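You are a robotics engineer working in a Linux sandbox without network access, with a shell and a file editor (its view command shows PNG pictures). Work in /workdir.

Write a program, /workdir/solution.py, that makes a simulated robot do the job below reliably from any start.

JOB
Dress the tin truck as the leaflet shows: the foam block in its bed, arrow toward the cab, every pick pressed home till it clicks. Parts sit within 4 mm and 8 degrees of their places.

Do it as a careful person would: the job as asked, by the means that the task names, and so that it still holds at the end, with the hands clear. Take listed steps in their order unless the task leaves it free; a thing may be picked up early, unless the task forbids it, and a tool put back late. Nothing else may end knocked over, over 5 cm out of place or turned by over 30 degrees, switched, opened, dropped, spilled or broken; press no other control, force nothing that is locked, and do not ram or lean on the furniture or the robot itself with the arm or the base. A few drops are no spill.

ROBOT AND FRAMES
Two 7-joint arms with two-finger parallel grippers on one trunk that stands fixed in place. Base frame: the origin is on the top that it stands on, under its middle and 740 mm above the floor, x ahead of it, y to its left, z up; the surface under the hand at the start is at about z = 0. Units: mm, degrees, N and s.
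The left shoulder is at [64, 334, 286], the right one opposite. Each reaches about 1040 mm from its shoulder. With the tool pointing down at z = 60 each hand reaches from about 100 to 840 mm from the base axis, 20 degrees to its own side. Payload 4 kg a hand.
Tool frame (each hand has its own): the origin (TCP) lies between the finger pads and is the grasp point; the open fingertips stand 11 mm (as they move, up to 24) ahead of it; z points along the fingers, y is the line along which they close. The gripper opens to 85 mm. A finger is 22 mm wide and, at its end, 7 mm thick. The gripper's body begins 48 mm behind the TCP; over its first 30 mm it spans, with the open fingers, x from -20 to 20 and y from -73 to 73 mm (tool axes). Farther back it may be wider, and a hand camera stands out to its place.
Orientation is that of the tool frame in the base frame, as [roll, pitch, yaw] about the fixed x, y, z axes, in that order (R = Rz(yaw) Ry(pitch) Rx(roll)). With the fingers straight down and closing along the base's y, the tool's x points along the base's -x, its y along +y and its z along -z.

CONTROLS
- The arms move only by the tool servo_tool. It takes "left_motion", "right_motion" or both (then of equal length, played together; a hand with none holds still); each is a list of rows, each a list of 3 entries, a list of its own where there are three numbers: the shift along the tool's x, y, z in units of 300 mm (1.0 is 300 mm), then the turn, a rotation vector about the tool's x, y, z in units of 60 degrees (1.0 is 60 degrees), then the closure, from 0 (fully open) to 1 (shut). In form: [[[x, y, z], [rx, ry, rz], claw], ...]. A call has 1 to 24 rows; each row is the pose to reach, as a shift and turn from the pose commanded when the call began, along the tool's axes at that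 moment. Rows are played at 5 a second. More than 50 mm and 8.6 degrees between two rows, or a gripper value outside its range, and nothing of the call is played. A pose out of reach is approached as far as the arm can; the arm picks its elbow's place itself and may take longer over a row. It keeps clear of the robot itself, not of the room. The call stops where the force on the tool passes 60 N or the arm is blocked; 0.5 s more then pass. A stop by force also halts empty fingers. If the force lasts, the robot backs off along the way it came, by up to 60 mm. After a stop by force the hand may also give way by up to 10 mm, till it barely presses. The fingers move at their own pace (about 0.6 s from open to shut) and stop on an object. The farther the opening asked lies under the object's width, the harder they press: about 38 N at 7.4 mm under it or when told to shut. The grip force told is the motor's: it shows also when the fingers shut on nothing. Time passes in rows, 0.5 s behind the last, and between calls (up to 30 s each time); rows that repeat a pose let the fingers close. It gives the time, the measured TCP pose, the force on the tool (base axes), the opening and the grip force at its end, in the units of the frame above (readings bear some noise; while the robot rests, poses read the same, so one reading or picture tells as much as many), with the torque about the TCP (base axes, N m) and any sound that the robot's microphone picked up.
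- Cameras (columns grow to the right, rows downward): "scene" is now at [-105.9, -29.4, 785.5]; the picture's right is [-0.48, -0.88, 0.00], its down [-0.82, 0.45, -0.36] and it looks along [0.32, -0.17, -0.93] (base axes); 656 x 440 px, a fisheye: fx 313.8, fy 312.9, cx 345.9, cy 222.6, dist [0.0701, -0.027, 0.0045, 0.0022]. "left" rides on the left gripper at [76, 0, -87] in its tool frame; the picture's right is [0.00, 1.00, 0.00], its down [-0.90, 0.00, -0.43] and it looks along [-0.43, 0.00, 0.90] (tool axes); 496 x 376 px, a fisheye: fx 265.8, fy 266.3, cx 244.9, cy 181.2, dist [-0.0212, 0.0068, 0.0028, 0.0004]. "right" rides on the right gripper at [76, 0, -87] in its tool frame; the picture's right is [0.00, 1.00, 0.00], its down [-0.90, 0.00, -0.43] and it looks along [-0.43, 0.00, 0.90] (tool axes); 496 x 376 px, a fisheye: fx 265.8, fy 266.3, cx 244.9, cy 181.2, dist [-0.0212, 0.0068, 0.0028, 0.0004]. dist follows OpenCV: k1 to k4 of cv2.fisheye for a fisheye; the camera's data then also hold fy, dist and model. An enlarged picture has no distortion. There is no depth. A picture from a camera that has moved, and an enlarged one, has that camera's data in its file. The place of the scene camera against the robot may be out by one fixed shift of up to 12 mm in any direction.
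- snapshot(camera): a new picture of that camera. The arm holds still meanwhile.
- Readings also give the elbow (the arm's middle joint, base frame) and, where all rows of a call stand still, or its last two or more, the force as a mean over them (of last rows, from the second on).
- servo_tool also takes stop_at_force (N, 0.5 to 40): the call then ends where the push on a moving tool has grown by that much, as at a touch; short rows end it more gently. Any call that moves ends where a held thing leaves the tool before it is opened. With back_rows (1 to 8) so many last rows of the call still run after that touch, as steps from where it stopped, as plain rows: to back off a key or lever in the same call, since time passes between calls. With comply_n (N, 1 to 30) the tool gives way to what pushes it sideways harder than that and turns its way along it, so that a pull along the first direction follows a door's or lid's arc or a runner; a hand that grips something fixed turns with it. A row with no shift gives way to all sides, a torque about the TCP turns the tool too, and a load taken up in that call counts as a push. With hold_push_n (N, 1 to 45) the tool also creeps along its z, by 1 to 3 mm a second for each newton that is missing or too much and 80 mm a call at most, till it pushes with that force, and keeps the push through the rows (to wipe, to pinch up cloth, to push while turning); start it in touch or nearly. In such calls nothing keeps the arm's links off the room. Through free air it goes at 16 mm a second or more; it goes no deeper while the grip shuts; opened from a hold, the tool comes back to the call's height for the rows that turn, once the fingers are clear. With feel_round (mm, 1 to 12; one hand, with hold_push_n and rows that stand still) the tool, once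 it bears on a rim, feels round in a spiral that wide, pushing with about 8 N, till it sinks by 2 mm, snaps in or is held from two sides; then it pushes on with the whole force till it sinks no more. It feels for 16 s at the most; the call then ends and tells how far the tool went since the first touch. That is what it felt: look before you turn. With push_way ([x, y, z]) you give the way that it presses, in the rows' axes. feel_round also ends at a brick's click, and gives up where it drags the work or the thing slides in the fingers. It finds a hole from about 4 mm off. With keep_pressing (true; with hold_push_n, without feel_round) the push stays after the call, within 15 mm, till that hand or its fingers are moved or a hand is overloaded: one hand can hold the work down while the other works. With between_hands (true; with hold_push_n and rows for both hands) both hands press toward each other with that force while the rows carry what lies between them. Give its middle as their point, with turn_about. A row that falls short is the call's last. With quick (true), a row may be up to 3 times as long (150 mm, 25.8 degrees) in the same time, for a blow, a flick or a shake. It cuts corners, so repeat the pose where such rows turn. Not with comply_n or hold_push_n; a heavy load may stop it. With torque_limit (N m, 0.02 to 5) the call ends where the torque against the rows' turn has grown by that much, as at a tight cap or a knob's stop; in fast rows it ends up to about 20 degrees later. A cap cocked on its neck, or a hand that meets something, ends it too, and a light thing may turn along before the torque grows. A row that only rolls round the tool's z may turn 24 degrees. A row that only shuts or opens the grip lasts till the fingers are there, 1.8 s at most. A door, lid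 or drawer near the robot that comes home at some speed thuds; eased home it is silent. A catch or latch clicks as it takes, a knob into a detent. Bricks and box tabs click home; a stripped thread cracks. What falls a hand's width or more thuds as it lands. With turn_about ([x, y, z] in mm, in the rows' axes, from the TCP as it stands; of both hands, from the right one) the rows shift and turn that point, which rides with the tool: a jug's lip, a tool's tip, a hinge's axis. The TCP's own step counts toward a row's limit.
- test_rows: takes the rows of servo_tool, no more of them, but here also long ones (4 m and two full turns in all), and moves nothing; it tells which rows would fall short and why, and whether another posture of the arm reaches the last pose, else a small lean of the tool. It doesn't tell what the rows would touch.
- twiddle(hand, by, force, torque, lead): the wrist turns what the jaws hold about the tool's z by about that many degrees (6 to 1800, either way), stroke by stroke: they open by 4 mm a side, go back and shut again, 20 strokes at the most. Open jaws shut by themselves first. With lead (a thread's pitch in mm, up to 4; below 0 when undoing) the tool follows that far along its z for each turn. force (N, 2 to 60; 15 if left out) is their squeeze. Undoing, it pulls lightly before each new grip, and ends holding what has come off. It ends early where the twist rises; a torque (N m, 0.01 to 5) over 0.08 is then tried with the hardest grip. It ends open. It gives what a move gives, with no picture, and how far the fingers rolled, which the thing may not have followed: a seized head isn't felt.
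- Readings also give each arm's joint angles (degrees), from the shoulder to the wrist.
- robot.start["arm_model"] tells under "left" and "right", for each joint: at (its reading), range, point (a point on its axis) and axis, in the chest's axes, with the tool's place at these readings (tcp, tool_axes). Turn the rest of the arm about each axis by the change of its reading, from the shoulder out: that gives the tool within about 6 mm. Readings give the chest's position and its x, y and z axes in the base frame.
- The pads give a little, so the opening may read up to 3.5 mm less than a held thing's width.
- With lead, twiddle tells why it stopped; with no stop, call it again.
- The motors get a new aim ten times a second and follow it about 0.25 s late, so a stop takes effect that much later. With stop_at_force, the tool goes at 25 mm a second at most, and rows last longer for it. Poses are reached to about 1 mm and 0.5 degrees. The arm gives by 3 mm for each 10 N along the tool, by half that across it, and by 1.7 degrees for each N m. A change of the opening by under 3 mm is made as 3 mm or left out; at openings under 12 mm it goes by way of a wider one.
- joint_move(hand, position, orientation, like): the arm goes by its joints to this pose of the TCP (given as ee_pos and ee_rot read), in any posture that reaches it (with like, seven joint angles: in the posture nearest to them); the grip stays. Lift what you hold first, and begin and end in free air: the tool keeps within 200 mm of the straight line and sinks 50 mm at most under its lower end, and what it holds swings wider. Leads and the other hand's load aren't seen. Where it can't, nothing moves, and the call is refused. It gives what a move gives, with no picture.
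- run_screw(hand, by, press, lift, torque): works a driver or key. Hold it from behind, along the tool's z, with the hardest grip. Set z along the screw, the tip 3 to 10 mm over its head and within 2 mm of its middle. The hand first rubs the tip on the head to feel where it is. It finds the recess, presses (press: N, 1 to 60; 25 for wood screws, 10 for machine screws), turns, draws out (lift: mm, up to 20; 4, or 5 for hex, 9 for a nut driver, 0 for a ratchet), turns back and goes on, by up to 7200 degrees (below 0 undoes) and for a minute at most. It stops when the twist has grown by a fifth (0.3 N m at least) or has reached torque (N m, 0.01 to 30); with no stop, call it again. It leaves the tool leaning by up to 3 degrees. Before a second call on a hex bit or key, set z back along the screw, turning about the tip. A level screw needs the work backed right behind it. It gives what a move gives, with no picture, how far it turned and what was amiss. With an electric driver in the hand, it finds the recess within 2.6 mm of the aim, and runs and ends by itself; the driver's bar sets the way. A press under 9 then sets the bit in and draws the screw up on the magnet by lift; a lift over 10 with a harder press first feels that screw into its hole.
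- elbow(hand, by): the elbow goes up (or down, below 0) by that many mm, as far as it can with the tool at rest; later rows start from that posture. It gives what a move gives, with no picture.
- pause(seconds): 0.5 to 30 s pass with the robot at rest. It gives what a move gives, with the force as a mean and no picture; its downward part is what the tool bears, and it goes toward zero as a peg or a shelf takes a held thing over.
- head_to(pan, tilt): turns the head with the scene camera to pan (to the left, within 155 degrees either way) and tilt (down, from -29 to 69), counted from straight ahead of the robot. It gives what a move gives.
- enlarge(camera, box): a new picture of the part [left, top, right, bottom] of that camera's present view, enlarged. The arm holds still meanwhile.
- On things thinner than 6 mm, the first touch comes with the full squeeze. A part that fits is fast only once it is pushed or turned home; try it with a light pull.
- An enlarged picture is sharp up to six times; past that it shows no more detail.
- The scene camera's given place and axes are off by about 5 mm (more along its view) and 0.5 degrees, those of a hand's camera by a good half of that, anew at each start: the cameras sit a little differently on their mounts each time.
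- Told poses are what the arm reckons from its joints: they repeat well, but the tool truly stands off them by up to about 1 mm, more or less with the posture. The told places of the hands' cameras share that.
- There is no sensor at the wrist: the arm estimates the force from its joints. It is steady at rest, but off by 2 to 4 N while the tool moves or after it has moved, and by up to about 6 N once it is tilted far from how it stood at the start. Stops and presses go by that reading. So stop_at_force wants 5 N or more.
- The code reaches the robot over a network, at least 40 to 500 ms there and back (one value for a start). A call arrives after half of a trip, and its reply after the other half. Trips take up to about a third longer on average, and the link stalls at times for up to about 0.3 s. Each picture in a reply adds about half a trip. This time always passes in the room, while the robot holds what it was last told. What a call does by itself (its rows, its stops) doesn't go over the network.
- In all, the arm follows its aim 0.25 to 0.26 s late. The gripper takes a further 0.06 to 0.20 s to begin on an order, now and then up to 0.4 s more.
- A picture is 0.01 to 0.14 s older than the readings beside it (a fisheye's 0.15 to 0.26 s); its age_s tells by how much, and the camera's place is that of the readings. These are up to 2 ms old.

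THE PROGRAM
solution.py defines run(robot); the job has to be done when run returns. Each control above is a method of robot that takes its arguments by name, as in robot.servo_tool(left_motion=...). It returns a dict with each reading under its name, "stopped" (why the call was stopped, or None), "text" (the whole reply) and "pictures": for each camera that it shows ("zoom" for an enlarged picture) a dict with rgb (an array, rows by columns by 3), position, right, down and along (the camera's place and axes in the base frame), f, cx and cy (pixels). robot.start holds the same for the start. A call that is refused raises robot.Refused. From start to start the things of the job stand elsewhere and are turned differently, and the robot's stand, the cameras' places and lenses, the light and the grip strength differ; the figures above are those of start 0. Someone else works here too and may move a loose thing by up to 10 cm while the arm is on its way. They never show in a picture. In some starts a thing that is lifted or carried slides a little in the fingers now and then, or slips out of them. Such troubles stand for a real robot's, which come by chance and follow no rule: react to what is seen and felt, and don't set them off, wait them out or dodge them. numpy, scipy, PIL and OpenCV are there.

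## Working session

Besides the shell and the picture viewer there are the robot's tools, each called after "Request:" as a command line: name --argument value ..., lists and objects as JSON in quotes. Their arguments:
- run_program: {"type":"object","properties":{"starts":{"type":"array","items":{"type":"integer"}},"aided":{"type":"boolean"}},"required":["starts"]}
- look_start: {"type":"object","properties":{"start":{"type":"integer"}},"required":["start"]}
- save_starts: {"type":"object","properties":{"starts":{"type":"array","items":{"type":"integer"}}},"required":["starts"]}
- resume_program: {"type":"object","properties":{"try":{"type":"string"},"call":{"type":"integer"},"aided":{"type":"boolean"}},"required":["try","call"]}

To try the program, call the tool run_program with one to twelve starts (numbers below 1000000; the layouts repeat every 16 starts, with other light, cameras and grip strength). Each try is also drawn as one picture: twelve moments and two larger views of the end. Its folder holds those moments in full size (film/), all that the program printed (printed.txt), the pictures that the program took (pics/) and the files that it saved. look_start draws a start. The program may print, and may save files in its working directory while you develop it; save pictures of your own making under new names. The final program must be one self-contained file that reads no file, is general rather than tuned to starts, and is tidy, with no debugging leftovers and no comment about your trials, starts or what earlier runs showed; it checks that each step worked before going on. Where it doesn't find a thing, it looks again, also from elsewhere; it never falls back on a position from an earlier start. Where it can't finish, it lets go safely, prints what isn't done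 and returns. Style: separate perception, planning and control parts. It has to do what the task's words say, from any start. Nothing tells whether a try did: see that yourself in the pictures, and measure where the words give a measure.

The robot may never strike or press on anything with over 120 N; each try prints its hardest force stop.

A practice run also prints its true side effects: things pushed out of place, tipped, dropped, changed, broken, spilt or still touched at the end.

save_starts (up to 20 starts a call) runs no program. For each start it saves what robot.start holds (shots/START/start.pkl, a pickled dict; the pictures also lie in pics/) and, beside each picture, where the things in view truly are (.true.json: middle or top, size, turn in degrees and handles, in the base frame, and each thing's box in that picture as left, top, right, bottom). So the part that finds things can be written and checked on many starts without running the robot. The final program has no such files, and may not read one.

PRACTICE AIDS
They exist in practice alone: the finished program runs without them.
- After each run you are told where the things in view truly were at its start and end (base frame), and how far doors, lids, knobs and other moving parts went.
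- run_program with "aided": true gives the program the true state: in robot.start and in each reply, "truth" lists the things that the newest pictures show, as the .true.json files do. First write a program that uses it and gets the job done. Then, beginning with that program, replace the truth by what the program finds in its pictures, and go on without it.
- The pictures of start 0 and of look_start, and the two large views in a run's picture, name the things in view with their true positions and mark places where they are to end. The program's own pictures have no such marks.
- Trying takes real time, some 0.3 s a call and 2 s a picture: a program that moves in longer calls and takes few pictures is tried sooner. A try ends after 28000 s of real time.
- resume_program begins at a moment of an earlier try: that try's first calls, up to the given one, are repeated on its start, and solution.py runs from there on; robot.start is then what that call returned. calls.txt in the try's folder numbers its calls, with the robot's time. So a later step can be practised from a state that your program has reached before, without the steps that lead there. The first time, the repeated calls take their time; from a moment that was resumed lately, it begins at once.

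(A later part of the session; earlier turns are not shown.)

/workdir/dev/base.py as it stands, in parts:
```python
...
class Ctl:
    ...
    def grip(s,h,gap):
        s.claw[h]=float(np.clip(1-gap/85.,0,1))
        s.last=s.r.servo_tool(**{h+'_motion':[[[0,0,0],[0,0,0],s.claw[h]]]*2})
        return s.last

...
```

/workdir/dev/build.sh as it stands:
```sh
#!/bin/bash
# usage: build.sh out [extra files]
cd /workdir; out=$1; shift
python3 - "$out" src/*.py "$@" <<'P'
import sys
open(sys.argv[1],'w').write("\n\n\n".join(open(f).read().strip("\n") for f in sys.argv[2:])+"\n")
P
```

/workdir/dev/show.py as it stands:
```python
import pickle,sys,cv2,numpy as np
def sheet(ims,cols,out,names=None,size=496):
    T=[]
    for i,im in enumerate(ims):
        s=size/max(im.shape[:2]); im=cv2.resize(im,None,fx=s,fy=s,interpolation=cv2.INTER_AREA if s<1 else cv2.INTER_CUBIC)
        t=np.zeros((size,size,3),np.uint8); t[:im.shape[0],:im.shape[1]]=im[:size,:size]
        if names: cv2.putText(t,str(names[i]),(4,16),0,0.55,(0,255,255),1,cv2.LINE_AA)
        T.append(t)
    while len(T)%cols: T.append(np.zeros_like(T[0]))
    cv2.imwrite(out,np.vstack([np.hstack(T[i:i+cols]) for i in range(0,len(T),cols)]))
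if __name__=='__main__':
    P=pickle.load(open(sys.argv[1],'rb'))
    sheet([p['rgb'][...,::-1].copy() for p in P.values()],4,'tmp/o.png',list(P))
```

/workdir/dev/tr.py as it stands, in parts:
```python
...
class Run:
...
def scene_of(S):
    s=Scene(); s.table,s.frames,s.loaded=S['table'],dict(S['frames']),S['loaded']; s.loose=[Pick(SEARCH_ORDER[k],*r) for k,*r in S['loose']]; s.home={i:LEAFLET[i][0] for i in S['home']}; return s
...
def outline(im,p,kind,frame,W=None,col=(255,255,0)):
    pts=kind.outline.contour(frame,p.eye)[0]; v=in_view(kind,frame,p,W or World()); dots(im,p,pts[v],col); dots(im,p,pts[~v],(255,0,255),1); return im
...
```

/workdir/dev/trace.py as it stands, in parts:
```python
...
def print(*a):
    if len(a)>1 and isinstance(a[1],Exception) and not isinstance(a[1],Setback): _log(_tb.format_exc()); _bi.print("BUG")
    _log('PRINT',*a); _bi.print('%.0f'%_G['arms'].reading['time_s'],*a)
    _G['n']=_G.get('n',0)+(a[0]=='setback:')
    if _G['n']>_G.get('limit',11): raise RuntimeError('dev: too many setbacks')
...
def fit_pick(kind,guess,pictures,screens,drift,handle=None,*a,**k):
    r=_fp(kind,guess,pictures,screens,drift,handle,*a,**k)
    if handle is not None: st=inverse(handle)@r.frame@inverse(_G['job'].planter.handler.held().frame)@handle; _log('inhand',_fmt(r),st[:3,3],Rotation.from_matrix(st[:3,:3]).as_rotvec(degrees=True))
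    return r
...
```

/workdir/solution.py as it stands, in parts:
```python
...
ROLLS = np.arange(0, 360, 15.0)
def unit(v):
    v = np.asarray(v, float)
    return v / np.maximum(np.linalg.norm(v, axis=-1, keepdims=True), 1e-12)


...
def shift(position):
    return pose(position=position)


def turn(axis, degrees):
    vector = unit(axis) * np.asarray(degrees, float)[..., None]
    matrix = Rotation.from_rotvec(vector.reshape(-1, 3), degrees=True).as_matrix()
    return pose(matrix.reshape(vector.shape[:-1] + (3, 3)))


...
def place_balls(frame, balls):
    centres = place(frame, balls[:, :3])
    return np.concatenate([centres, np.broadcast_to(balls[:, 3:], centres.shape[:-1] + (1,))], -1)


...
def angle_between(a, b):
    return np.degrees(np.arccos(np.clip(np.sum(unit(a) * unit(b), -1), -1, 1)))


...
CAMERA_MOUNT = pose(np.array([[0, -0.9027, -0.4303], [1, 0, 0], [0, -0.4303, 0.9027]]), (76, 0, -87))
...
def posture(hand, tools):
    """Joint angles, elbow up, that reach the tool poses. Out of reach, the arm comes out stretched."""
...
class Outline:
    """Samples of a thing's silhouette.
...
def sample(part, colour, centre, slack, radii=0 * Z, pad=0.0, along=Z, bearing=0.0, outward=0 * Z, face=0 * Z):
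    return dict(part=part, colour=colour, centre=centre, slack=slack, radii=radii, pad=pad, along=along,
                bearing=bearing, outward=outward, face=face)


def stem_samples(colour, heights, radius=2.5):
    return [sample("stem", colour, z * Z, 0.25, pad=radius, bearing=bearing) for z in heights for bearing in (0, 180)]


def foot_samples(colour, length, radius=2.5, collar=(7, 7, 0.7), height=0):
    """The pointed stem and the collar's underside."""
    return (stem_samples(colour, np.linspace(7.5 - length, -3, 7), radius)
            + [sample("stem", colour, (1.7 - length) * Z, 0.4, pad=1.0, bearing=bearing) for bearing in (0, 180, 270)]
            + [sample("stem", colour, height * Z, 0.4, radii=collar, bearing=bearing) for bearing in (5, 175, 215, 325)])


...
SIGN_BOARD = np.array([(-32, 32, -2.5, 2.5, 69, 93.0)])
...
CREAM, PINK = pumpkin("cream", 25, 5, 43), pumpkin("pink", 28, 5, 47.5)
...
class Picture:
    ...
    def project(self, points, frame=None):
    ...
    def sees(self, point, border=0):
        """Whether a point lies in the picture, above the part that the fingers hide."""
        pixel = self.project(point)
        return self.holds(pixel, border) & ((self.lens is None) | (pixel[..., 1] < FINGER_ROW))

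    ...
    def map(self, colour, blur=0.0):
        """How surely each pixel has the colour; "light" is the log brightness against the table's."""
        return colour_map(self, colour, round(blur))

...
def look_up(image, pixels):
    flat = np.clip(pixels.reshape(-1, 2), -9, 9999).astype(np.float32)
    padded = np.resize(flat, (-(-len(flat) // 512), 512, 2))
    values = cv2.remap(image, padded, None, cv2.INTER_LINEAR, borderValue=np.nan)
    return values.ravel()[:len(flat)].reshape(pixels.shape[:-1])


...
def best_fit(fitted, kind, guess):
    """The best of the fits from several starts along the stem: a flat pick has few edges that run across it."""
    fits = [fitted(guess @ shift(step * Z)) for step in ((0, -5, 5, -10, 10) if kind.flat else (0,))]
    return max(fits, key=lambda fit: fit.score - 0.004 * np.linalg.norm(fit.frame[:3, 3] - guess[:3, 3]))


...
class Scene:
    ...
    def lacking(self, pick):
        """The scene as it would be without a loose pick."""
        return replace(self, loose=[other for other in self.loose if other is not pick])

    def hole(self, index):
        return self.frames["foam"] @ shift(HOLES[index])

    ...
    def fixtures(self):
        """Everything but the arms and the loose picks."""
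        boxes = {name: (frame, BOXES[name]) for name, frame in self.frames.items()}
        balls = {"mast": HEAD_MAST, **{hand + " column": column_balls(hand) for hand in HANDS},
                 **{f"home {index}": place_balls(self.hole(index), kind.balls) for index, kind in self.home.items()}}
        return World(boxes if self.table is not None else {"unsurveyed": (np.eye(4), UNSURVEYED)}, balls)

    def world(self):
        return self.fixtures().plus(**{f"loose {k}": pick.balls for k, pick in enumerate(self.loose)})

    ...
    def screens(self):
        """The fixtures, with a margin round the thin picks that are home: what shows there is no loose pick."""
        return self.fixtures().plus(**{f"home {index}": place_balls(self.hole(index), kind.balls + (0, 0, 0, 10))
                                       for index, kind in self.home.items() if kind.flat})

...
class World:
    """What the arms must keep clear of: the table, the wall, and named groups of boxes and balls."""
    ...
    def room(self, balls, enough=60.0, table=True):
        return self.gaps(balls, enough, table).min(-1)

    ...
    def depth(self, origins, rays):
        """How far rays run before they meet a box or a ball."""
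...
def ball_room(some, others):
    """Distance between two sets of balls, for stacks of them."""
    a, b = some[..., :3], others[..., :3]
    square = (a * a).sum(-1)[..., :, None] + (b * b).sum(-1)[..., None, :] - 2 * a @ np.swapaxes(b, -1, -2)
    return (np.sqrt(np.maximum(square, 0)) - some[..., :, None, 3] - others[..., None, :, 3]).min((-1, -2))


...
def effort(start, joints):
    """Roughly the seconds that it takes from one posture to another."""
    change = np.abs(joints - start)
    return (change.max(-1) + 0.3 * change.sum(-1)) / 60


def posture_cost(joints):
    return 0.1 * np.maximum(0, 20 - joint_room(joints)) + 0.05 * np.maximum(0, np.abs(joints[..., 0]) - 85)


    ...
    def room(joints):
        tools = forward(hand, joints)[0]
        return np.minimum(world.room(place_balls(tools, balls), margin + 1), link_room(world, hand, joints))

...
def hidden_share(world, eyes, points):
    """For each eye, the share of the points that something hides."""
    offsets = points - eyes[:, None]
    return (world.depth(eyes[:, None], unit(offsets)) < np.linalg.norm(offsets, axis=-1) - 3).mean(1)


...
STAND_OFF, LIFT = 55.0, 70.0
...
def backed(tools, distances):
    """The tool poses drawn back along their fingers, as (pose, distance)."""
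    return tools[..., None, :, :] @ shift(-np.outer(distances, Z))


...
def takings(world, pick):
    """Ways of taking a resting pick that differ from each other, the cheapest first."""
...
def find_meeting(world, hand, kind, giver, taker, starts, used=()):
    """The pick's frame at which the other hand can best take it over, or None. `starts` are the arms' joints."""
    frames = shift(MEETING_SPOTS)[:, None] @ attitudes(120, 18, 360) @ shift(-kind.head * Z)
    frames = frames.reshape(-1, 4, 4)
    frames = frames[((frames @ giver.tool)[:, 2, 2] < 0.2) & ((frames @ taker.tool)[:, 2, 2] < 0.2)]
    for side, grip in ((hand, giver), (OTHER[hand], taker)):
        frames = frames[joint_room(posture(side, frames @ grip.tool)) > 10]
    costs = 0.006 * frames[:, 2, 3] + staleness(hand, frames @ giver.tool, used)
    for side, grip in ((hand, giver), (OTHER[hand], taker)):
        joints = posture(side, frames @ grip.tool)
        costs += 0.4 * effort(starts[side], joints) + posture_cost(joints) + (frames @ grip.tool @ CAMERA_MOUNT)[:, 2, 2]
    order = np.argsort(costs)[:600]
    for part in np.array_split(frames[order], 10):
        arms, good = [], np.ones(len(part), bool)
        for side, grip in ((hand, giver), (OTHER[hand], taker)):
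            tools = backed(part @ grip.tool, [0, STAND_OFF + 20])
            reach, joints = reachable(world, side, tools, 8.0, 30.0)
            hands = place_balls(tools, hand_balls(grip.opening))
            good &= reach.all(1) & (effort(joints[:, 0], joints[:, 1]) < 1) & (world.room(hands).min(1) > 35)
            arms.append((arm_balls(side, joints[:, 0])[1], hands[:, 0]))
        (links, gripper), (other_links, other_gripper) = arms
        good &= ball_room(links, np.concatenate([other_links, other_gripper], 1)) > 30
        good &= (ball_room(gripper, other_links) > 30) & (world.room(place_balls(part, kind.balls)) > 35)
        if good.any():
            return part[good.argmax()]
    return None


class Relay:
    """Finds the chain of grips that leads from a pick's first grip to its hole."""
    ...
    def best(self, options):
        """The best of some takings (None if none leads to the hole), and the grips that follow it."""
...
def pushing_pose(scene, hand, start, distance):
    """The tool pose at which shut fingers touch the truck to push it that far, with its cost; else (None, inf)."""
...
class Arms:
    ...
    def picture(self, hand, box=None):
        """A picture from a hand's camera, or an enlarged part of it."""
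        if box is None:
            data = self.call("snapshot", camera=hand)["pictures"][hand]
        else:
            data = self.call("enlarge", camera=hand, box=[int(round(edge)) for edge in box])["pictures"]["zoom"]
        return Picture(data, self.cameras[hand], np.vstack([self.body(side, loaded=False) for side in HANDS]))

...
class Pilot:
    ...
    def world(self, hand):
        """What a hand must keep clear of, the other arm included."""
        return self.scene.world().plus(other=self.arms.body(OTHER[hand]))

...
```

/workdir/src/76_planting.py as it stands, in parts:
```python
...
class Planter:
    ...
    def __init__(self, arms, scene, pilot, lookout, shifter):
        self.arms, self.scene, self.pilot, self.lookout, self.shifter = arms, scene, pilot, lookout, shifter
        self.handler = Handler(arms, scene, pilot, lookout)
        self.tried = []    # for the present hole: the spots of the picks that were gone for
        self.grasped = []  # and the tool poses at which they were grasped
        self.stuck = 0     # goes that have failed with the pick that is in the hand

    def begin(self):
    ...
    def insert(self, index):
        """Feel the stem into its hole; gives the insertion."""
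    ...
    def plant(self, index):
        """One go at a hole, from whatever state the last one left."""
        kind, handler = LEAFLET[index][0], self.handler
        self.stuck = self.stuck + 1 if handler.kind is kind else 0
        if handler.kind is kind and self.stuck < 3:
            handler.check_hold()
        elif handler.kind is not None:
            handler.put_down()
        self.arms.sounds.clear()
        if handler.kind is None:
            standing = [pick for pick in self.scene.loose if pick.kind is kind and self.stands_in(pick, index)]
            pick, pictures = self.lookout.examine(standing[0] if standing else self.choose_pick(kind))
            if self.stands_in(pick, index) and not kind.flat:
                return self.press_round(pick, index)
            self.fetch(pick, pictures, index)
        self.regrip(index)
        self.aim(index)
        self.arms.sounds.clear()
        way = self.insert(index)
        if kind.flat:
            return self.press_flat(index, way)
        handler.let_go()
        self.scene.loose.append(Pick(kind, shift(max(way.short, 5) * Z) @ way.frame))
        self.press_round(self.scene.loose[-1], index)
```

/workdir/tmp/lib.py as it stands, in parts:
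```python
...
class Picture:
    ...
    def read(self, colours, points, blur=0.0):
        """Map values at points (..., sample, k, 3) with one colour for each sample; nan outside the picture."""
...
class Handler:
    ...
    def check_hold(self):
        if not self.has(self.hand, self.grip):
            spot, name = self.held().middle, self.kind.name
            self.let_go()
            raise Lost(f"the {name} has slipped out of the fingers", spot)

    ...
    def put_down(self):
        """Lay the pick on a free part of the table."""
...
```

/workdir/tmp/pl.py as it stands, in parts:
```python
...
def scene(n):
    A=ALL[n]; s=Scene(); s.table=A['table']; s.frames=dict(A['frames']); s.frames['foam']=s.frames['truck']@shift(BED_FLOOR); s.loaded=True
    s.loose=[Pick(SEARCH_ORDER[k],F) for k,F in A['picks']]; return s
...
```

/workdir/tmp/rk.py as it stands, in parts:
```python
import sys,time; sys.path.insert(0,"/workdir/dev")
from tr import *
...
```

```bash
cd /workdir; cat > tmp/e.py <<'E'
import sys; sys.path.insert(0,'/workdir/dev'); from ed import *
sub('76','''        self.stuck = self.stuck + 1 if handler.kind is kind else 0
        if handler.kind is kind and self.stuck < 3:
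            handler.check_hold()
        elif handler.kind is not None:
            handler.put_down()
        self.arms.sounds.clear()
        if handler.kind is None:
''','''        self.goes += 1
        if handler.kind is kind and self.goes <= 3:
            handler.check_hold()
        elif handler.kind is not None:
            handler.put_down()
        self.arms.sounds.clear()
        if handler.kind is None:
            self.goes = 1
''')
sub('76','''        self.stuck = 0     # goes that have failed with the pick that is in the hand
''','''        self.goes = 0      # with the pick that is in the hand
''')
E
python tmp/e.py; dev/build.sh tmp/final.py; cat > tmp/lint.py <<'E'
import ast,re,sys,collections
src=open('/workdir/tmp/final.py').read(); t=ast.parse(src)
words=collections.Counter(re.findall(r'[A-Za-z_]\w*',src))
for n in ast.walk(t):
    if isinstance(n,(ast.FunctionDef,ast.ClassDef)) and words[n.name]<2 and not n.name.startswith('__'): print('unused def',n.name)
    if isinstance(n,(ast.Import,ast.ImportFrom)):
        for a in n.names:
            if words[a.asname or a.name]<2: print('unused import',a.name)
for n in t.body:
    if isinstance(n,ast.Assign):
        for x in ast.walk(n):
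            if isinstance(x,ast.Name) and isinstance(x.ctx,ast.Store) and x.id.isupper() and words[x.id]<2: print('unused const',x.id)
for f in ast.walk(t):
    if isinstance(f,ast.FunctionDef):
        loads={x.id for x in ast.walk(f) if isinstance(x,ast.Name) and isinstance(x.ctx,ast.Load)}
        stores={x.id for x in ast.walk(f) if isinstance(x,ast.Name) and isinstance(x.ctx,ast.Store)}|{a.arg for a in f.args.args}
        for v in stores-loads-{'_','self'}: print('unused local',f.name,v)
import builtins
defined=set(dir(builtins))
for x in ast.walk(t):
    if isinstance(x,ast.Name) and isinstance(x.ctx,ast.Store): defined.add(x.id)
    if isinstance(x,(ast.FunctionDef,ast.ClassDef)): defined.add(x.name)
    if isinstance(x,ast.arg): defined.add(x.arg)
    if isinstance(x,ast.alias): defined.add(x.asname or x.name)
    if isinstance(x,ast.ExceptHandler): defined.add(x.name)
for x in ast.walk(t):
    if isinstance(x,ast.Name) and x.id not in defined: print('undefined',x.id)
E
python tmp/lint.py; awk 'length>120 {print FILENAME":"FNR": "$0}' src/*.py
```

```text
src/30_things.py:43:             + [sample("stem", colour, height * Z, 0.4, radii=collar, bearing=bearing) for bearing in (5, 175, 215, 325)])
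src/30_things.py:125:     outline = Outline(foot_samples("dowel", 24, 2.25, (4.5, 4.5, 4.5), 3), stem_samples("dowel", np.arange(12, 62, 7), 2.25),
src/44_picks.py:59:         free &= (World({"board": (frame, SIGN_BOARD)}).depth(picture.eye, rays) > distance) | (kind.outline.part == "head")
src/44_picks.py:159:     fit = best_fit(lambda start: fit_pick(kind, start, pictures, screens, drift, slack=(10, 0.3, 10, 0.2, 10, 1)), kind, frame)
src/44_picks.py:218:                     total += share * np.nan_to_num(look_up(other.map(colour, 0.3 * sizes[other]), other.project(points)))
src/44_picks.py:234:     return picture.sees(points, border) & (screens.depth(picture.eye, unit(offsets)) > np.linalg.norm(offsets, axis=-1) - 45)
src/54_grips.py:136:     ways = stretches[:, None] * [[0.25], [0.5], [0.75], [1], [1], [1], [1]] + np.outer([0, 0, 0, 0, 1, 2, 3], LIFT / 3 * Z)
src/54_grips.py:157:     """The best way to bring a pick so held into the hole, or None. Plans made ahead, with no `start`, keep more room."""
src/54_grips.py:194:     fingers = World(balls={"giver": giving[giving[:, 3] < 12]}).room(place_balls(tools, taking[taking[:, 3] < 12]), 12, False)
src/54_grips.py:209:         costs += 0.4 * effort(starts[side], joints) + posture_cost(joints) + (frames @ grip.tool @ CAMERA_MOUNT)[:, 2, 2]
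src/54_grips.py:245:             found += [replace(turned[k], cost=costs[k]) for k in np.argsort(costs + 99 * (room < 3))[:2] if room[k] >= 3]
src/56_room.py:30:     tools = turn(X, [-30, -15, 0, 15, 30])[:, None, None] @ turn(Y, way * np.array([-25, -40, -55]))[:, None] @ turn(Z, ROLLS[::3])
src/56_room.py:44:     """The tool pose beside the long rack from which the fingers can push it by a step, with its cost; else (None, inf)."""
src/56_room.py:76:     ways = np.concatenate([backed(tools, [STAND_OFF, 25]), shift(np.outer([0, 0.5, 1], step)) @ tools[..., None, :, :]], -3)
src/70_looking.py:142:         costs = 0.08 * angle_between(eyes - spot, wanted - spot) + 8 * hidden_share(self.scene.fixtures(), eyes, spot[None])
```

```bash
cd /workdir; cat src/00_head.py src/44_picks.py
```

```text
"""Dress the tin truck: the foam block goes into the bed, then twelve picks are pressed into it.

Parts: geometry, models of the robot and the things, perception, planning, control, and the job.
"""
import contextlib
import functools
from dataclasses import dataclass, field, replace

import cv2
import numpy as np
from scipy.optimize import least_squares
from scipy.sparse.csgraph import dijkstra
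from scipy.spatial.distance import cdist
from scipy.spatial.transform import Rotation

cv2.setNumThreads(1)


class Setback(Exception):
    """A step did not work; it may be tried again."""


class NoWay(Setback):
    """The planner found no way."""


class Lost(Setback):
    """A pick is not where it was thought to be."""

    def __init__(self, message, spot):
        super().__init__(message)
        self.spot = spot
# =============================================================================
# Perception: the picks
# =============================================================================

CLEAR, SURE, LIKELY, UNSEEN = 0.6, 0.48, 0.36, 0.3    # scores of a pick, and of its parts that no picture shows
EDGE_ON = 0.25                                        # the sine of the angle under which a flat head shows no face
SEATED_SLACK = (3, 3, 3, 2, 2, 30)                    # of a pick that stands in a hole, in mm and degrees


@dataclass(eq=False)
class Pick:
    kind: Kind
    frame: np.ndarray
    score: float = 0.0
    spread: float = 9.0    # how far its head or tip may be off

    @property
    def head(self):
        return place(self.frame, self.kind.head * Z)

    @property
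    def tip(self):
        return place(self.frame, self.kind.tip)

    @property
    def middle(self):
        return place(self.frame, (self.kind.top - self.kind.foot) / 2 * Z)

    @property
    def standing(self):
        """Whether it is upright, as it can only be in a hole."""
        return self.frame[2, 2] > 0.95

    @property
    def balls(self):
        return place_balls(self.frame, self.kind.balls)

    def toppled(self):
        """The pick as it comes to lie when it is let go with its lower end on the table."""
        rest, along = max(self.kind.girth / 2, 5), unit(self.frame[:3, 2] * (1, 1, 0) + 1e-6 * X)
        height = -self.kind.foot if self.tip[2] < self.head[2] else self.kind.head
        pivot = place(self.frame, height * Z) * (1, 1, 0) + rest * Z
        return Pick(self.kind, frame_along(along, pivot, np.cross(Z, along)) @ shift(-height * Z))

    def overlaps(self, other):
        return (np.linalg.norm(self.head - other.head) < 25 or apart(self.frame, other.frame)[0] < 10
                or np.linalg.norm(self.middle - other.middle) < 12)


def in_view(kind, frame, picture, screens):
    """Which of a pick's outline samples neither the screens, the robot nor its own head hide."""
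    offsets = kind.outline.contour(frame, picture.eye)[0] - picture.eye
    rays, distance = unit(offsets), np.linalg.norm(offsets, axis=-1)
    free = screens.plus(robot=picture.robot_balls).depth(picture.eye, rays) > distance - 3
    head = place_balls(frame, kind.balls[kind.balls[:, 3] > 10])
    if len(head):
        free &= (ball_depth(head, picture.eye, rays) > distance) | (kind.outline.part == "head")
    if kind is SIGN:
        free &= (World({"board": (frame, SIGN_BOARD)}).depth(picture.eye, rays) > distance) | (kind.outline.part == "head")
    if kind.flat:
        free &= (np.abs(rays @ frame[:3, 1]) > EDGE_ON) | (kind.outline.part == "stem")
    return free


def pick_score(kind, views, inset=1.5):
    """How well a pick shows in (picture, frames, samples in view) triples: 1 at best."""
    stem = kind.outline.part == "stem"
    total, count = 0.2 * UNSEEN, 0.2
    for picture, frames, free in views:
        inside, outside = edge_values(kind.outline, frames, picture, np.where(stem, inset, 2.5 if kind is SIGN else 5))
        value = inside - np.where(stem | (kind is SIGN), 1, 0.6) * outside
        seen = np.isfinite(value) & free
        total, count = total + np.where(seen, value, 0), count + seen
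    return (total / count) @ np.where(stem, kind.stem_share / stem.sum(), (1 - kind.stem_share) / (~stem).sum())


def edge_offsets(outline, frame, picture, reach):
    """For each sample: its place, its outward direction, how far out the edge is seen, and how clearly."""
    points, normals = outline.contour(frame, picture.eye)
    steps = np.linspace(-1, 1, 29) * (reach + 1.5 + 1.5 * outline.slack[:, None])
    values = picture.read(outline.colour, points[:, None] + normals[:, None] * steps[..., None])
    seen = np.isfinite(values).all(1)
    values, rows = np.nan_to_num(values), np.arange(len(points))
    total = np.cumsum(values - 0.5, 1)
    run = total - np.minimum(np.minimum.accumulate(total, 1), 0)
    last = run.argmax(1)
    after = np.minimum(last + 1, 28)
    spacing = steps[:, 1] - steps[:, 0]
    share = (values[rows, last] - 0.5) / np.maximum(values[rows, last] - values[rows, after], 1e-3)
    clear = np.clip(run[rows, last] * spacing / 0.8, 0, 1) * (last < 27) * seen
    return points, normals, steps[rows, last] + np.clip(share, 0, 1) * spacing, clear


def fit_pick(kind, guess, pictures, screens, drift, handle=None, slack=(15, 15, 15, 20, 20, 30),
             reaches=(7, 5, 3, 2, 1.5, 1)):
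    """Fit a pick to the edges in the pictures.

    `drift` is how far each camera may be off. `slack` is how far the guess may be off, along and about the axes
    of `handle`. The colours may show a flat pick's stem and head somewhat swollen or shrunk.
    """
    handle = guess @ shift(kind.head * Z) if handle is None else handle
    slacks = [(off, off, off, 0.4, 1.5) for off in np.broadcast_to(drift, len(pictures))]
    prior = 1 / np.concatenate([slack, *slacks]) ** 2
    parts = (kind.outline.part[:, None] == ["stem", "head"]) & kind.flat
    steps, frame = np.zeros(len(prior)), guess
    for reach in reaches:
        rows = []
        for index, picture in enumerate(pictures):
            own, swell = np.split(6 + 5 * index + np.arange(5), [3])
            points, normals, offset, clear = edge_offsets(kind.outline, shift(steps[own]) @ frame, picture, reach)
            slope = np.zeros((len(points), len(steps)))
            slope[:, :3], slope[:, own], slope[:, swell] = normals @ handle[:3, :3], normals, parts
            slope[:, 3:6] = np.radians(np.cross(points - place(handle, steps[:3]), normals) @ handle[:3, :3])
            noise = np.hypot(kind.outline.slack, 0.4 / picture.pixels_per_mm(points[0]))
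            rows.append((slope, offset - parts @ steps[swell], clear * in_view(kind, frame, picture, screens), noise))
        slopes, offsets, clear, noise = map(np.concatenate, zip(*rows))
        change = np.zeros(len(steps))
        for tolerance in (reach, reach / 2, reach / 4, reach / 4):
            weight = clear / noise ** 2 / (1 + (offsets - slopes @ change) ** 2 / (noise ** 2 + tolerance ** 2)) ** 2
            information = (slopes.T * weight) @ slopes + np.diag(prior)
            change = np.linalg.solve(information, slopes.T @ (weight * offsets) - prior * steps)
        steps += change
        frame = handle @ nudge(steps[:6]) @ inverse(handle) @ guess
    views = [(picture, shift(offset) @ frame, in_view(kind, frame, picture, screens))
             for picture, offset in zip(pictures, steps[6:].reshape(-1, 5)[:, :3])]
    ends = place(inverse(handle) @ frame, [kind.tip, kind.head * Z])
    levers = [np.hstack([np.eye(3), np.radians(np.cross(np.eye(3), end)).T]) for end in ends]
    covariance = np.linalg.inv(information)[:6, :6]
    spread = np.sqrt(max(np.linalg.eigvalsh(lever @ covariance @ lever.T)[-1] for lever in levers))
    return Pick(kind, frame, float(pick_score(kind, views)), float(spread))


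def best_fit(fitted, kind, guess):
    """The best of the fits from several starts along the stem: a flat pick has few edges that run across it."""
    fits = [fitted(guess @ shift(step * Z)) for step in ((0, -5, 5, -10, 10) if kind.flat else (0,))]
    return max(fits, key=lambda fit: fit.score - 0.004 * np.linalg.norm(fit.frame[:3, 3] - guess[:3, 3]))


def resting_pick(kind, guess, pictures, screens, drift, **options):
    """Fit a pick; its score suffers if it would float in the air or sink into something."""
    pick = fit_pick(kind, guess, pictures, screens, drift, **options)
    balls = pick.balls
    gaps = screens.gaps(balls)
    sunk = -min(gaps[kind.balls[:, 2] > 0].min(), (balls[:, 2] - balls[:, 3]).min())
    pick.score -= 0.01 * (max(0, sunk - 3 * drift - 3) + max(0, gaps.min() - 3 * drift - 3))
    if kind is SIGN and not any(shows_lettering(pick.frame, picture) for picture in pictures):
        pick.score -= 0.25
    return pick


def settled(pick, pictures, screens, drift):
    """The better fit of a flat pick that is nearly level on the table: it rests on its collar and its head."""
    kind, along = pick.kind, unit(pick.frame[:3, 2] * (1, 1, 0))
    if not kind.flat or pick.middle[2] > 20:
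        return pick
    collar = 4.5 if kind is SIGN else 7
    frame = frame_along(along + (kind.girth / 2 - collar) / kind.top * Z, pick.frame[:3, 3] * (1, 1, 0) + collar * Z,
                        np.cross(Z, along))
    fit = best_fit(lambda start: fit_pick(kind, start, pictures, screens, drift, slack=(10, 0.3, 10, 0.2, 10, 1)), kind, frame)
    return fit if fit.score > pick.score - 0.04 else pick


def shows_lettering(frame, picture):
    """Whether the middle of the sign's nearer face is lighter than its black borders."""
    face = 2.5 * np.sign(place(inverse(frame), picture.eye)[1])
    points = place(frame, grid(np.arange(-24, 25), [face], SIGN.head + np.array([-9, 0, 9]))).reshape(-1, 3, 3)
    low, middle, high = look_up(picture.map("light"), picture.project(points)).mean(0)
    return middle - max(low, high) > 0.12


@functools.lru_cache(maxsize=None)
def attitudes(count, rolls, sweep=180):
    """Turns whose z axes are spread evenly over all directions; x is level at the first roll."""
    height, heading = 1 - (2 * np.arange(count) + 1) / count, np.arange(count) * 137.508
    frames = turn(Z, heading) @ turn(X, np.degrees(np.arccos(height)))
    return (frames[:, None] @ turn(Z, np.arange(rolls) * sweep / rolls)).reshape(-1, 4, 4)


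def rough_scores(kind, frames, pictures):
    return pick_score(kind, [(picture, frames, True) for picture in pictures], 2.8)


def frames_through(kind, anchor, height, pictures):
    """The likeliest frames of a pick whose axis, at `height`, passes through `anchor`."""
    frames = shift(anchor) @ attitudes(*((1500, 3) if kind.flat else (500, 1))) @ shift(-height * Z)
    frames = frames[place(frames, [kind.tip, kind.top * Z])[..., 2].min(1) > -12]
    scores = rough_scores(kind, frames, pictures) + 0.03 * frames[:, 2, 2] * (not kind.flat)
    for _ in range(3):
        best = frames[scores.argmax()]
        scores[angle_between(frames[:, :3, 2], best[:3, 2]) < 12] = -1
        yield best


def peaks(picture, colour, size):
    """Pixels at which a patch of a colour, about `size` pixels in radius, stands out, and by how much."""
    shrink = max(1, int(size / 4))
    small = cv2.resize(picture.map(colour), None, fx=1 / shrink, fy=1 / shrink, interpolation=cv2.INTER_AREA)
    if colour == "black":    # fill in the lettering
        small = cv2.morphologyEx(small, cv2.MORPH_CLOSE, np.ones((3, 3)))
    patch, round_it = (cv2.GaussianBlur(small, (0, 0), share * size / shrink) for share in (0.55, 1.3))
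    response = 2 * (patch - round_it)
    rows, columns = np.nonzero((response >= cv2.dilate(response, np.ones((7, 7)))) & (response > 0.2))
    return zip((np.column_stack([columns, rows]) + 0.5) * shrink - 0.5, response[rows, columns])


def anchors(colour, radius, rest, pictures, screens, plausible):
    """Points at which the pictures agree on a patch of a colour, the best first; `rest` is its usual height."""
    heights, found = np.arange(4, 230, 4.0), []
    sizes = {picture: radius * picture.pixels_per_mm(picture.aim(rest)) for picture in pictures}
    for picture in pictures:
        for pixel, response in peaks(picture, colour, sizes[picture]):
            points = picture.on_level(np.tile(pixel, (len(heights), 1)), heights[:, None])
            total, count = np.zeros(len(heights)), np.full(len(heights), 0.3)
            for other in pictures:
                share = other.sees(points, 3) * unit(other.eye - points)[:, 2] ** 2
                if share.any():
                    share *= shows(other, points, screens, 3)
                    total += share * np.nan_to_num(look_up(other.map(colour, 0.3 * sizes[other]), other.project(points)))
                    count += share
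            agreement = total / count + 0.1 * np.exp(-((heights - rest) / 15) ** 2)
            best = agreement.argmax()
            if shows(picture, points[best, None], screens, 0)[0] and unit(picture.eye - points[best])[2] > 0.25:
                found.append((agreement[best] * np.sqrt(response) * (1 if picture.lens is None else 0.8), points[best]))
    points = []
    for _, point in sorted(found, key=lambda item: -item[0]):
        if all(np.linalg.norm(point - other) > 22 for other in points) and plausible(point):
            points.append(point)
    return points


def shows(picture, points, screens, border=5):
    """Whether points lie in a picture and none of the screens stands well in front of them."""
    offsets = points - picture.eye
    return picture.sees(points, border) & (screens.depth(picture.eye, unit(offsets)) > np.linalg.norm(offsets, axis=-1) - 45)


def clearest(pictures, point, screens, count=4):
    """The pictures that show a point best."""
    seeing = [picture for picture in pictures if shows(picture, point[None], screens)[0]]
    return sorted(seeing, key=lambda picture: -picture.pixels_per_mm(point) * unit(picture.eye - point)[2])[:count]


def candidates(kind, count, pictures, screens, seats, plausible, drift, known):
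    """Picks of a kind that the pictures may show: standing in one of the seats, or at a patch of colour."""
    found = []
    for seat in seats:
        frames = seat[None]
        if kind.flat:
            frames = (seat @ shift(grid([-6, 0, 6], [-6, 0, 6], [0]))[:, None] @ turn(Z, ROLLS[:12])).reshape(-1, 4, 4)
        showing = clearest(pictures, place(seat, kind.head * Z), screens)
        scores = rough_scores(kind, frames, showing) if showing else np.zeros(1)
        if scores.max() > 0.2:
            found.append(resting_pick(kind, frames[scores.argmax()], showing, screens, drift, slack=SEATED_SLACK))
    rest = 5 if kind.flat else kind.girth / 2
    patch = 20 if kind is SIGN else 13 if kind.flat else 0.45 * kind.girth
    searches = [(kind.colour, patch, rest, kind.head), ("stem", 6, rest + 2, 3)]
    for colour, radius, rest, height in searches[:1 if kind is SIGN else 2]:
        tries = count + (7 if kind is SIGN else 3)
        for anchor in anchors(colour, radius, rest, pictures, screens, plausible):
            clear = [pick for pick in distinct(found, known) if pick.score > CLEAR]
            if len(clear) >= count or not tries:
                break
            if all(ball_room(pick.balls, np.array([[*anchor, 0]])) > 8 for pick in clear + known):
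                showing, tries = clearest(pictures, anchor, screens), tries - 1
                found += [resting_pick(kind, frame, showing, screens, drift)
                          for frame in (frames_through(kind, anchor, height, showing) if showing else ())]
    return [pick for pick in found if pick.score > LIKELY and plausible(pick.head)]


def distinct(picks, known=()):
    """The best of the picks, without those that stand for the same thing as a better or a known one."""
    kept = []
    for pick in sorted(picks, key=lambda pick: -pick.score):
        if not any(pick.overlaps(other) for other in [*kept, *known]):
            kept.append(pick)
    return kept


def find_picks(wanted, pictures, screens, seats, plausible, drift, known=()):
    """As many as can be found of the `wanted` kinds, other than the `known` picks."""
    found, chosen = [], []
    for kind in sorted(set(wanted), key=SEARCH_ORDER.index):
        clear = [pick for pick in found if pick.score > CLEAR]
        found += candidates(kind, wanted.count(kind), pictures, screens, seats, plausible, drift, [*known, *clear])
    for pick in sorted(found, key=lambda pick: -pick.score):
        if sum(other.kind is pick.kind for other in chosen) < wanted.count(pick.kind):
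            chosen += distinct([pick], [*known, *chosen])
    return chosen
```

```bash
cd /workdir; cat > tmp/e.py <<'E'
import sys; sys.path.insert(0,'/workdir/dev'); from ed import *
sub('30','''            + [sample("stem", colour, height * Z, 0.4, radii=collar, bearing=bearing) for bearing in (5, 175, 215, 325)])''',
'''            + [sample("stem", colour, height * Z, 0.4, collar, bearing=bearing) for bearing in (5, 175, 215, 325)])''')
sub('30','''    outline = Outline(foot_samples("dowel", 24, 2.25, (4.5, 4.5, 4.5), 3), stem_samples("dowel", np.arange(12, 62, 7), 2.25),
''','''    outline = Outline(foot_samples("dowel", 24, 2.25, (4.5, 4.5, 4.5), 3),
                      stem_samples("dowel", np.arange(12, 62, 7), 2.25),
''')
sub('44','''        free &= (World({"board": (frame, SIGN_BOARD)}).depth(picture.eye, rays) > distance) | (kind.outline.part == "head")
''','''        board = World({"board": (frame, SIGN_BOARD)})
        free &= (board.depth(picture.eye, rays) > distance) | (kind.outline.part == "head")
''')
sub('44','''    fit = best_fit(lambda start: fit_pick(kind, start, pictures, screens, drift, slack=(10, 0.3, 10, 0.2, 10, 1)), kind, frame)
''','''    level = (10, 0.3, 10, 0.2, 10, 1)
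    fit = best_fit(lambda start: fit_pick(kind, start, pictures, screens, drift, slack=level), kind, frame)
''')
sub('44','''                    total += share * np.nan_to_num(look_up(other.map(colour, 0.3 * sizes[other]), other.project(points)))
''','''                    blurred = other.map(colour, 0.3 * sizes[other])
                    total += share * np.nan_to_num(look_up(blurred, other.project(points)))
''')
sub('44','''    return picture.sees(points, border) & (screens.depth(picture.eye, unit(offsets)) > np.linalg.norm(offsets, axis=-1) - 45)
''','''    depth = screens.depth(picture.eye, unit(offsets))
    return picture.sees(points, border) & (depth > np.linalg.norm(offsets, axis=-1) - 45)
''')
sub('54','''    ways = stretches[:, None] * [[0.25], [0.5], [0.75], [1], [1], [1], [1]] + np.outer([0, 0, 0, 0, 1, 2, 3], LIFT / 3 * Z)
''','''    shares, rises = np.array([0.25, 0.5, 0.75, 1, 1, 1, 1]), np.outer([0, 0, 0, 0, 1, 2, 3], LIFT / 3 * Z)
    ways = stretches[:, None] * shares[:, None] + rises
''')
sub('54','''or None. Plans made ahead, with no `start`, keep more room."""''','''or None. A plan with no `start` keeps more room."""''')
sub('54','''    fingers = World(balls={"giver": giving[giving[:, 3] < 12]}).room(place_balls(tools, taking[taking[:, 3] < 12]), 12, False)
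    return np.minimum(fingers, np.minimum(ball_room(place_balls(tools, taking[taking[:, 3] >= 12]), giving),
                                          ball_room(place_balls(tools, taking), giving[giving[:, 3] >= 12])))
''','''    fingers = World(balls={"giver": giving[giving[:, 3] < 12]})
    return np.min([fingers.room(place_balls(tools, taking[taking[:, 3] < 12]), 12, False),
                   ball_room(place_balls(tools, taking[taking[:, 3] >= 12]), giving),
                   ball_room(place_balls(tools, taking), giving[giving[:, 3] >= 12])], 0)
''')
sub('54','''        joints = posture(side, frames @ grip.tool)
        costs += 0.4 * effort(starts[side], joints) + posture_cost(joints) + (frames @ grip.tool @ CAMERA_MOUNT)[:, 2, 2]
''','''        joints, cameras = posture(side, frames @ grip.tool), frames @ grip.tool @ CAMERA_MOUNT
        costs += 0.4 * effort(starts[side], joints) + posture_cost(joints) + cameras[:, 2, 2]
''')
sub('54','''            found += [replace(turned[k], cost=costs[k]) for k in np.argsort(costs + 99 * (room < 3))[:2] if room[k] >= 3]
''','''            best = np.argsort(costs + 99 * (room < 3))[:2]
            found += [replace(turned[k], cost=costs[k]) for k in best if room[k] >= 3]
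''')
sub('56','''    tools = turn(X, [-30, -15, 0, 15, 30])[:, None, None] @ turn(Y, way * np.array([-25, -40, -55]))[:, None] @ turn(Z, ROLLS[::3])
''','''    leans = turn(X, [-30, -15, 0, 15, 30])[:, None] @ turn(Y, way * np.array([-25, -40, -55]))
    tools = leans[:, :, None] @ turn(Z, ROLLS[::3])
''')
sub('56','''"""The tool pose beside the long rack from which the fingers can push it by a step, with its cost; else (None, inf)."""''',
'''"""The tool pose from which the fingers can push the long rack by a step, with its cost; else (None, inf)."""''')
sub('56','''    ways = np.concatenate([backed(tools, [STAND_OFF, 25]), shift(np.outer([0, 0.5, 1], step)) @ tools[..., None, :, :]], -3)
''','''    strokes = shift(np.outer([0, 0.5, 1], step)) @ tools[..., None, :, :]
    ways = np.concatenate([backed(tools, [STAND_OFF, 25]), strokes], -3)
''')
sub('70','''        costs = 0.08 * angle_between(eyes - spot, wanted - spot) + 8 * hidden_share(self.scene.fixtures(), eyes, spot[None])
''','''        costs = (0.08 * angle_between(eyes - spot, wanted - spot)
                 + 8 * hidden_share(self.scene.fixtures(), eyes, spot[None]))
''')
E
python tmp/e.py; dev/build.sh tmp/final.py; python tmp/lint.py; awk 'length>120 {print FILENAME":"FNR": "$0}' src/*.py
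cat > tmp/a.py <<'E'
from tr import *
R=Run(71,'032')
for S in [S for S in R.states if S['at']=='fetch' and S['pic'] in(80,82,84)]:
  sc=scene_of(S); pick=[p for p in sc.loose if p.kind is CREAM][0]
  w=sc.lacking(pick).world(); T=takings(w,pick); t,rest=Relay(w,CREAM,sc.hole(5),S['joints']).best(T)
  print(len(T),t.hand,t.grip.part,t.grip.bite,t.cost,len(rest), pushing_pose(sc,'right',S['joints']['right'],50)[1])
E
export OMP_NUM_THREADS=1; PYTHONPATH=$PYTHONPATH:dev python tmp/a.py; dev/build.sh solution.py dev/trace.py
```

```text
6 left head 4.108367339618574 3.2604980529393397 1 1.0235517234594365
6 left head 3.9694270097791664 3.6528404321938504 1 1.0235517234594365
7 left head 4.872568686007526 1.875732386979577 1 1.0235517234594365
```

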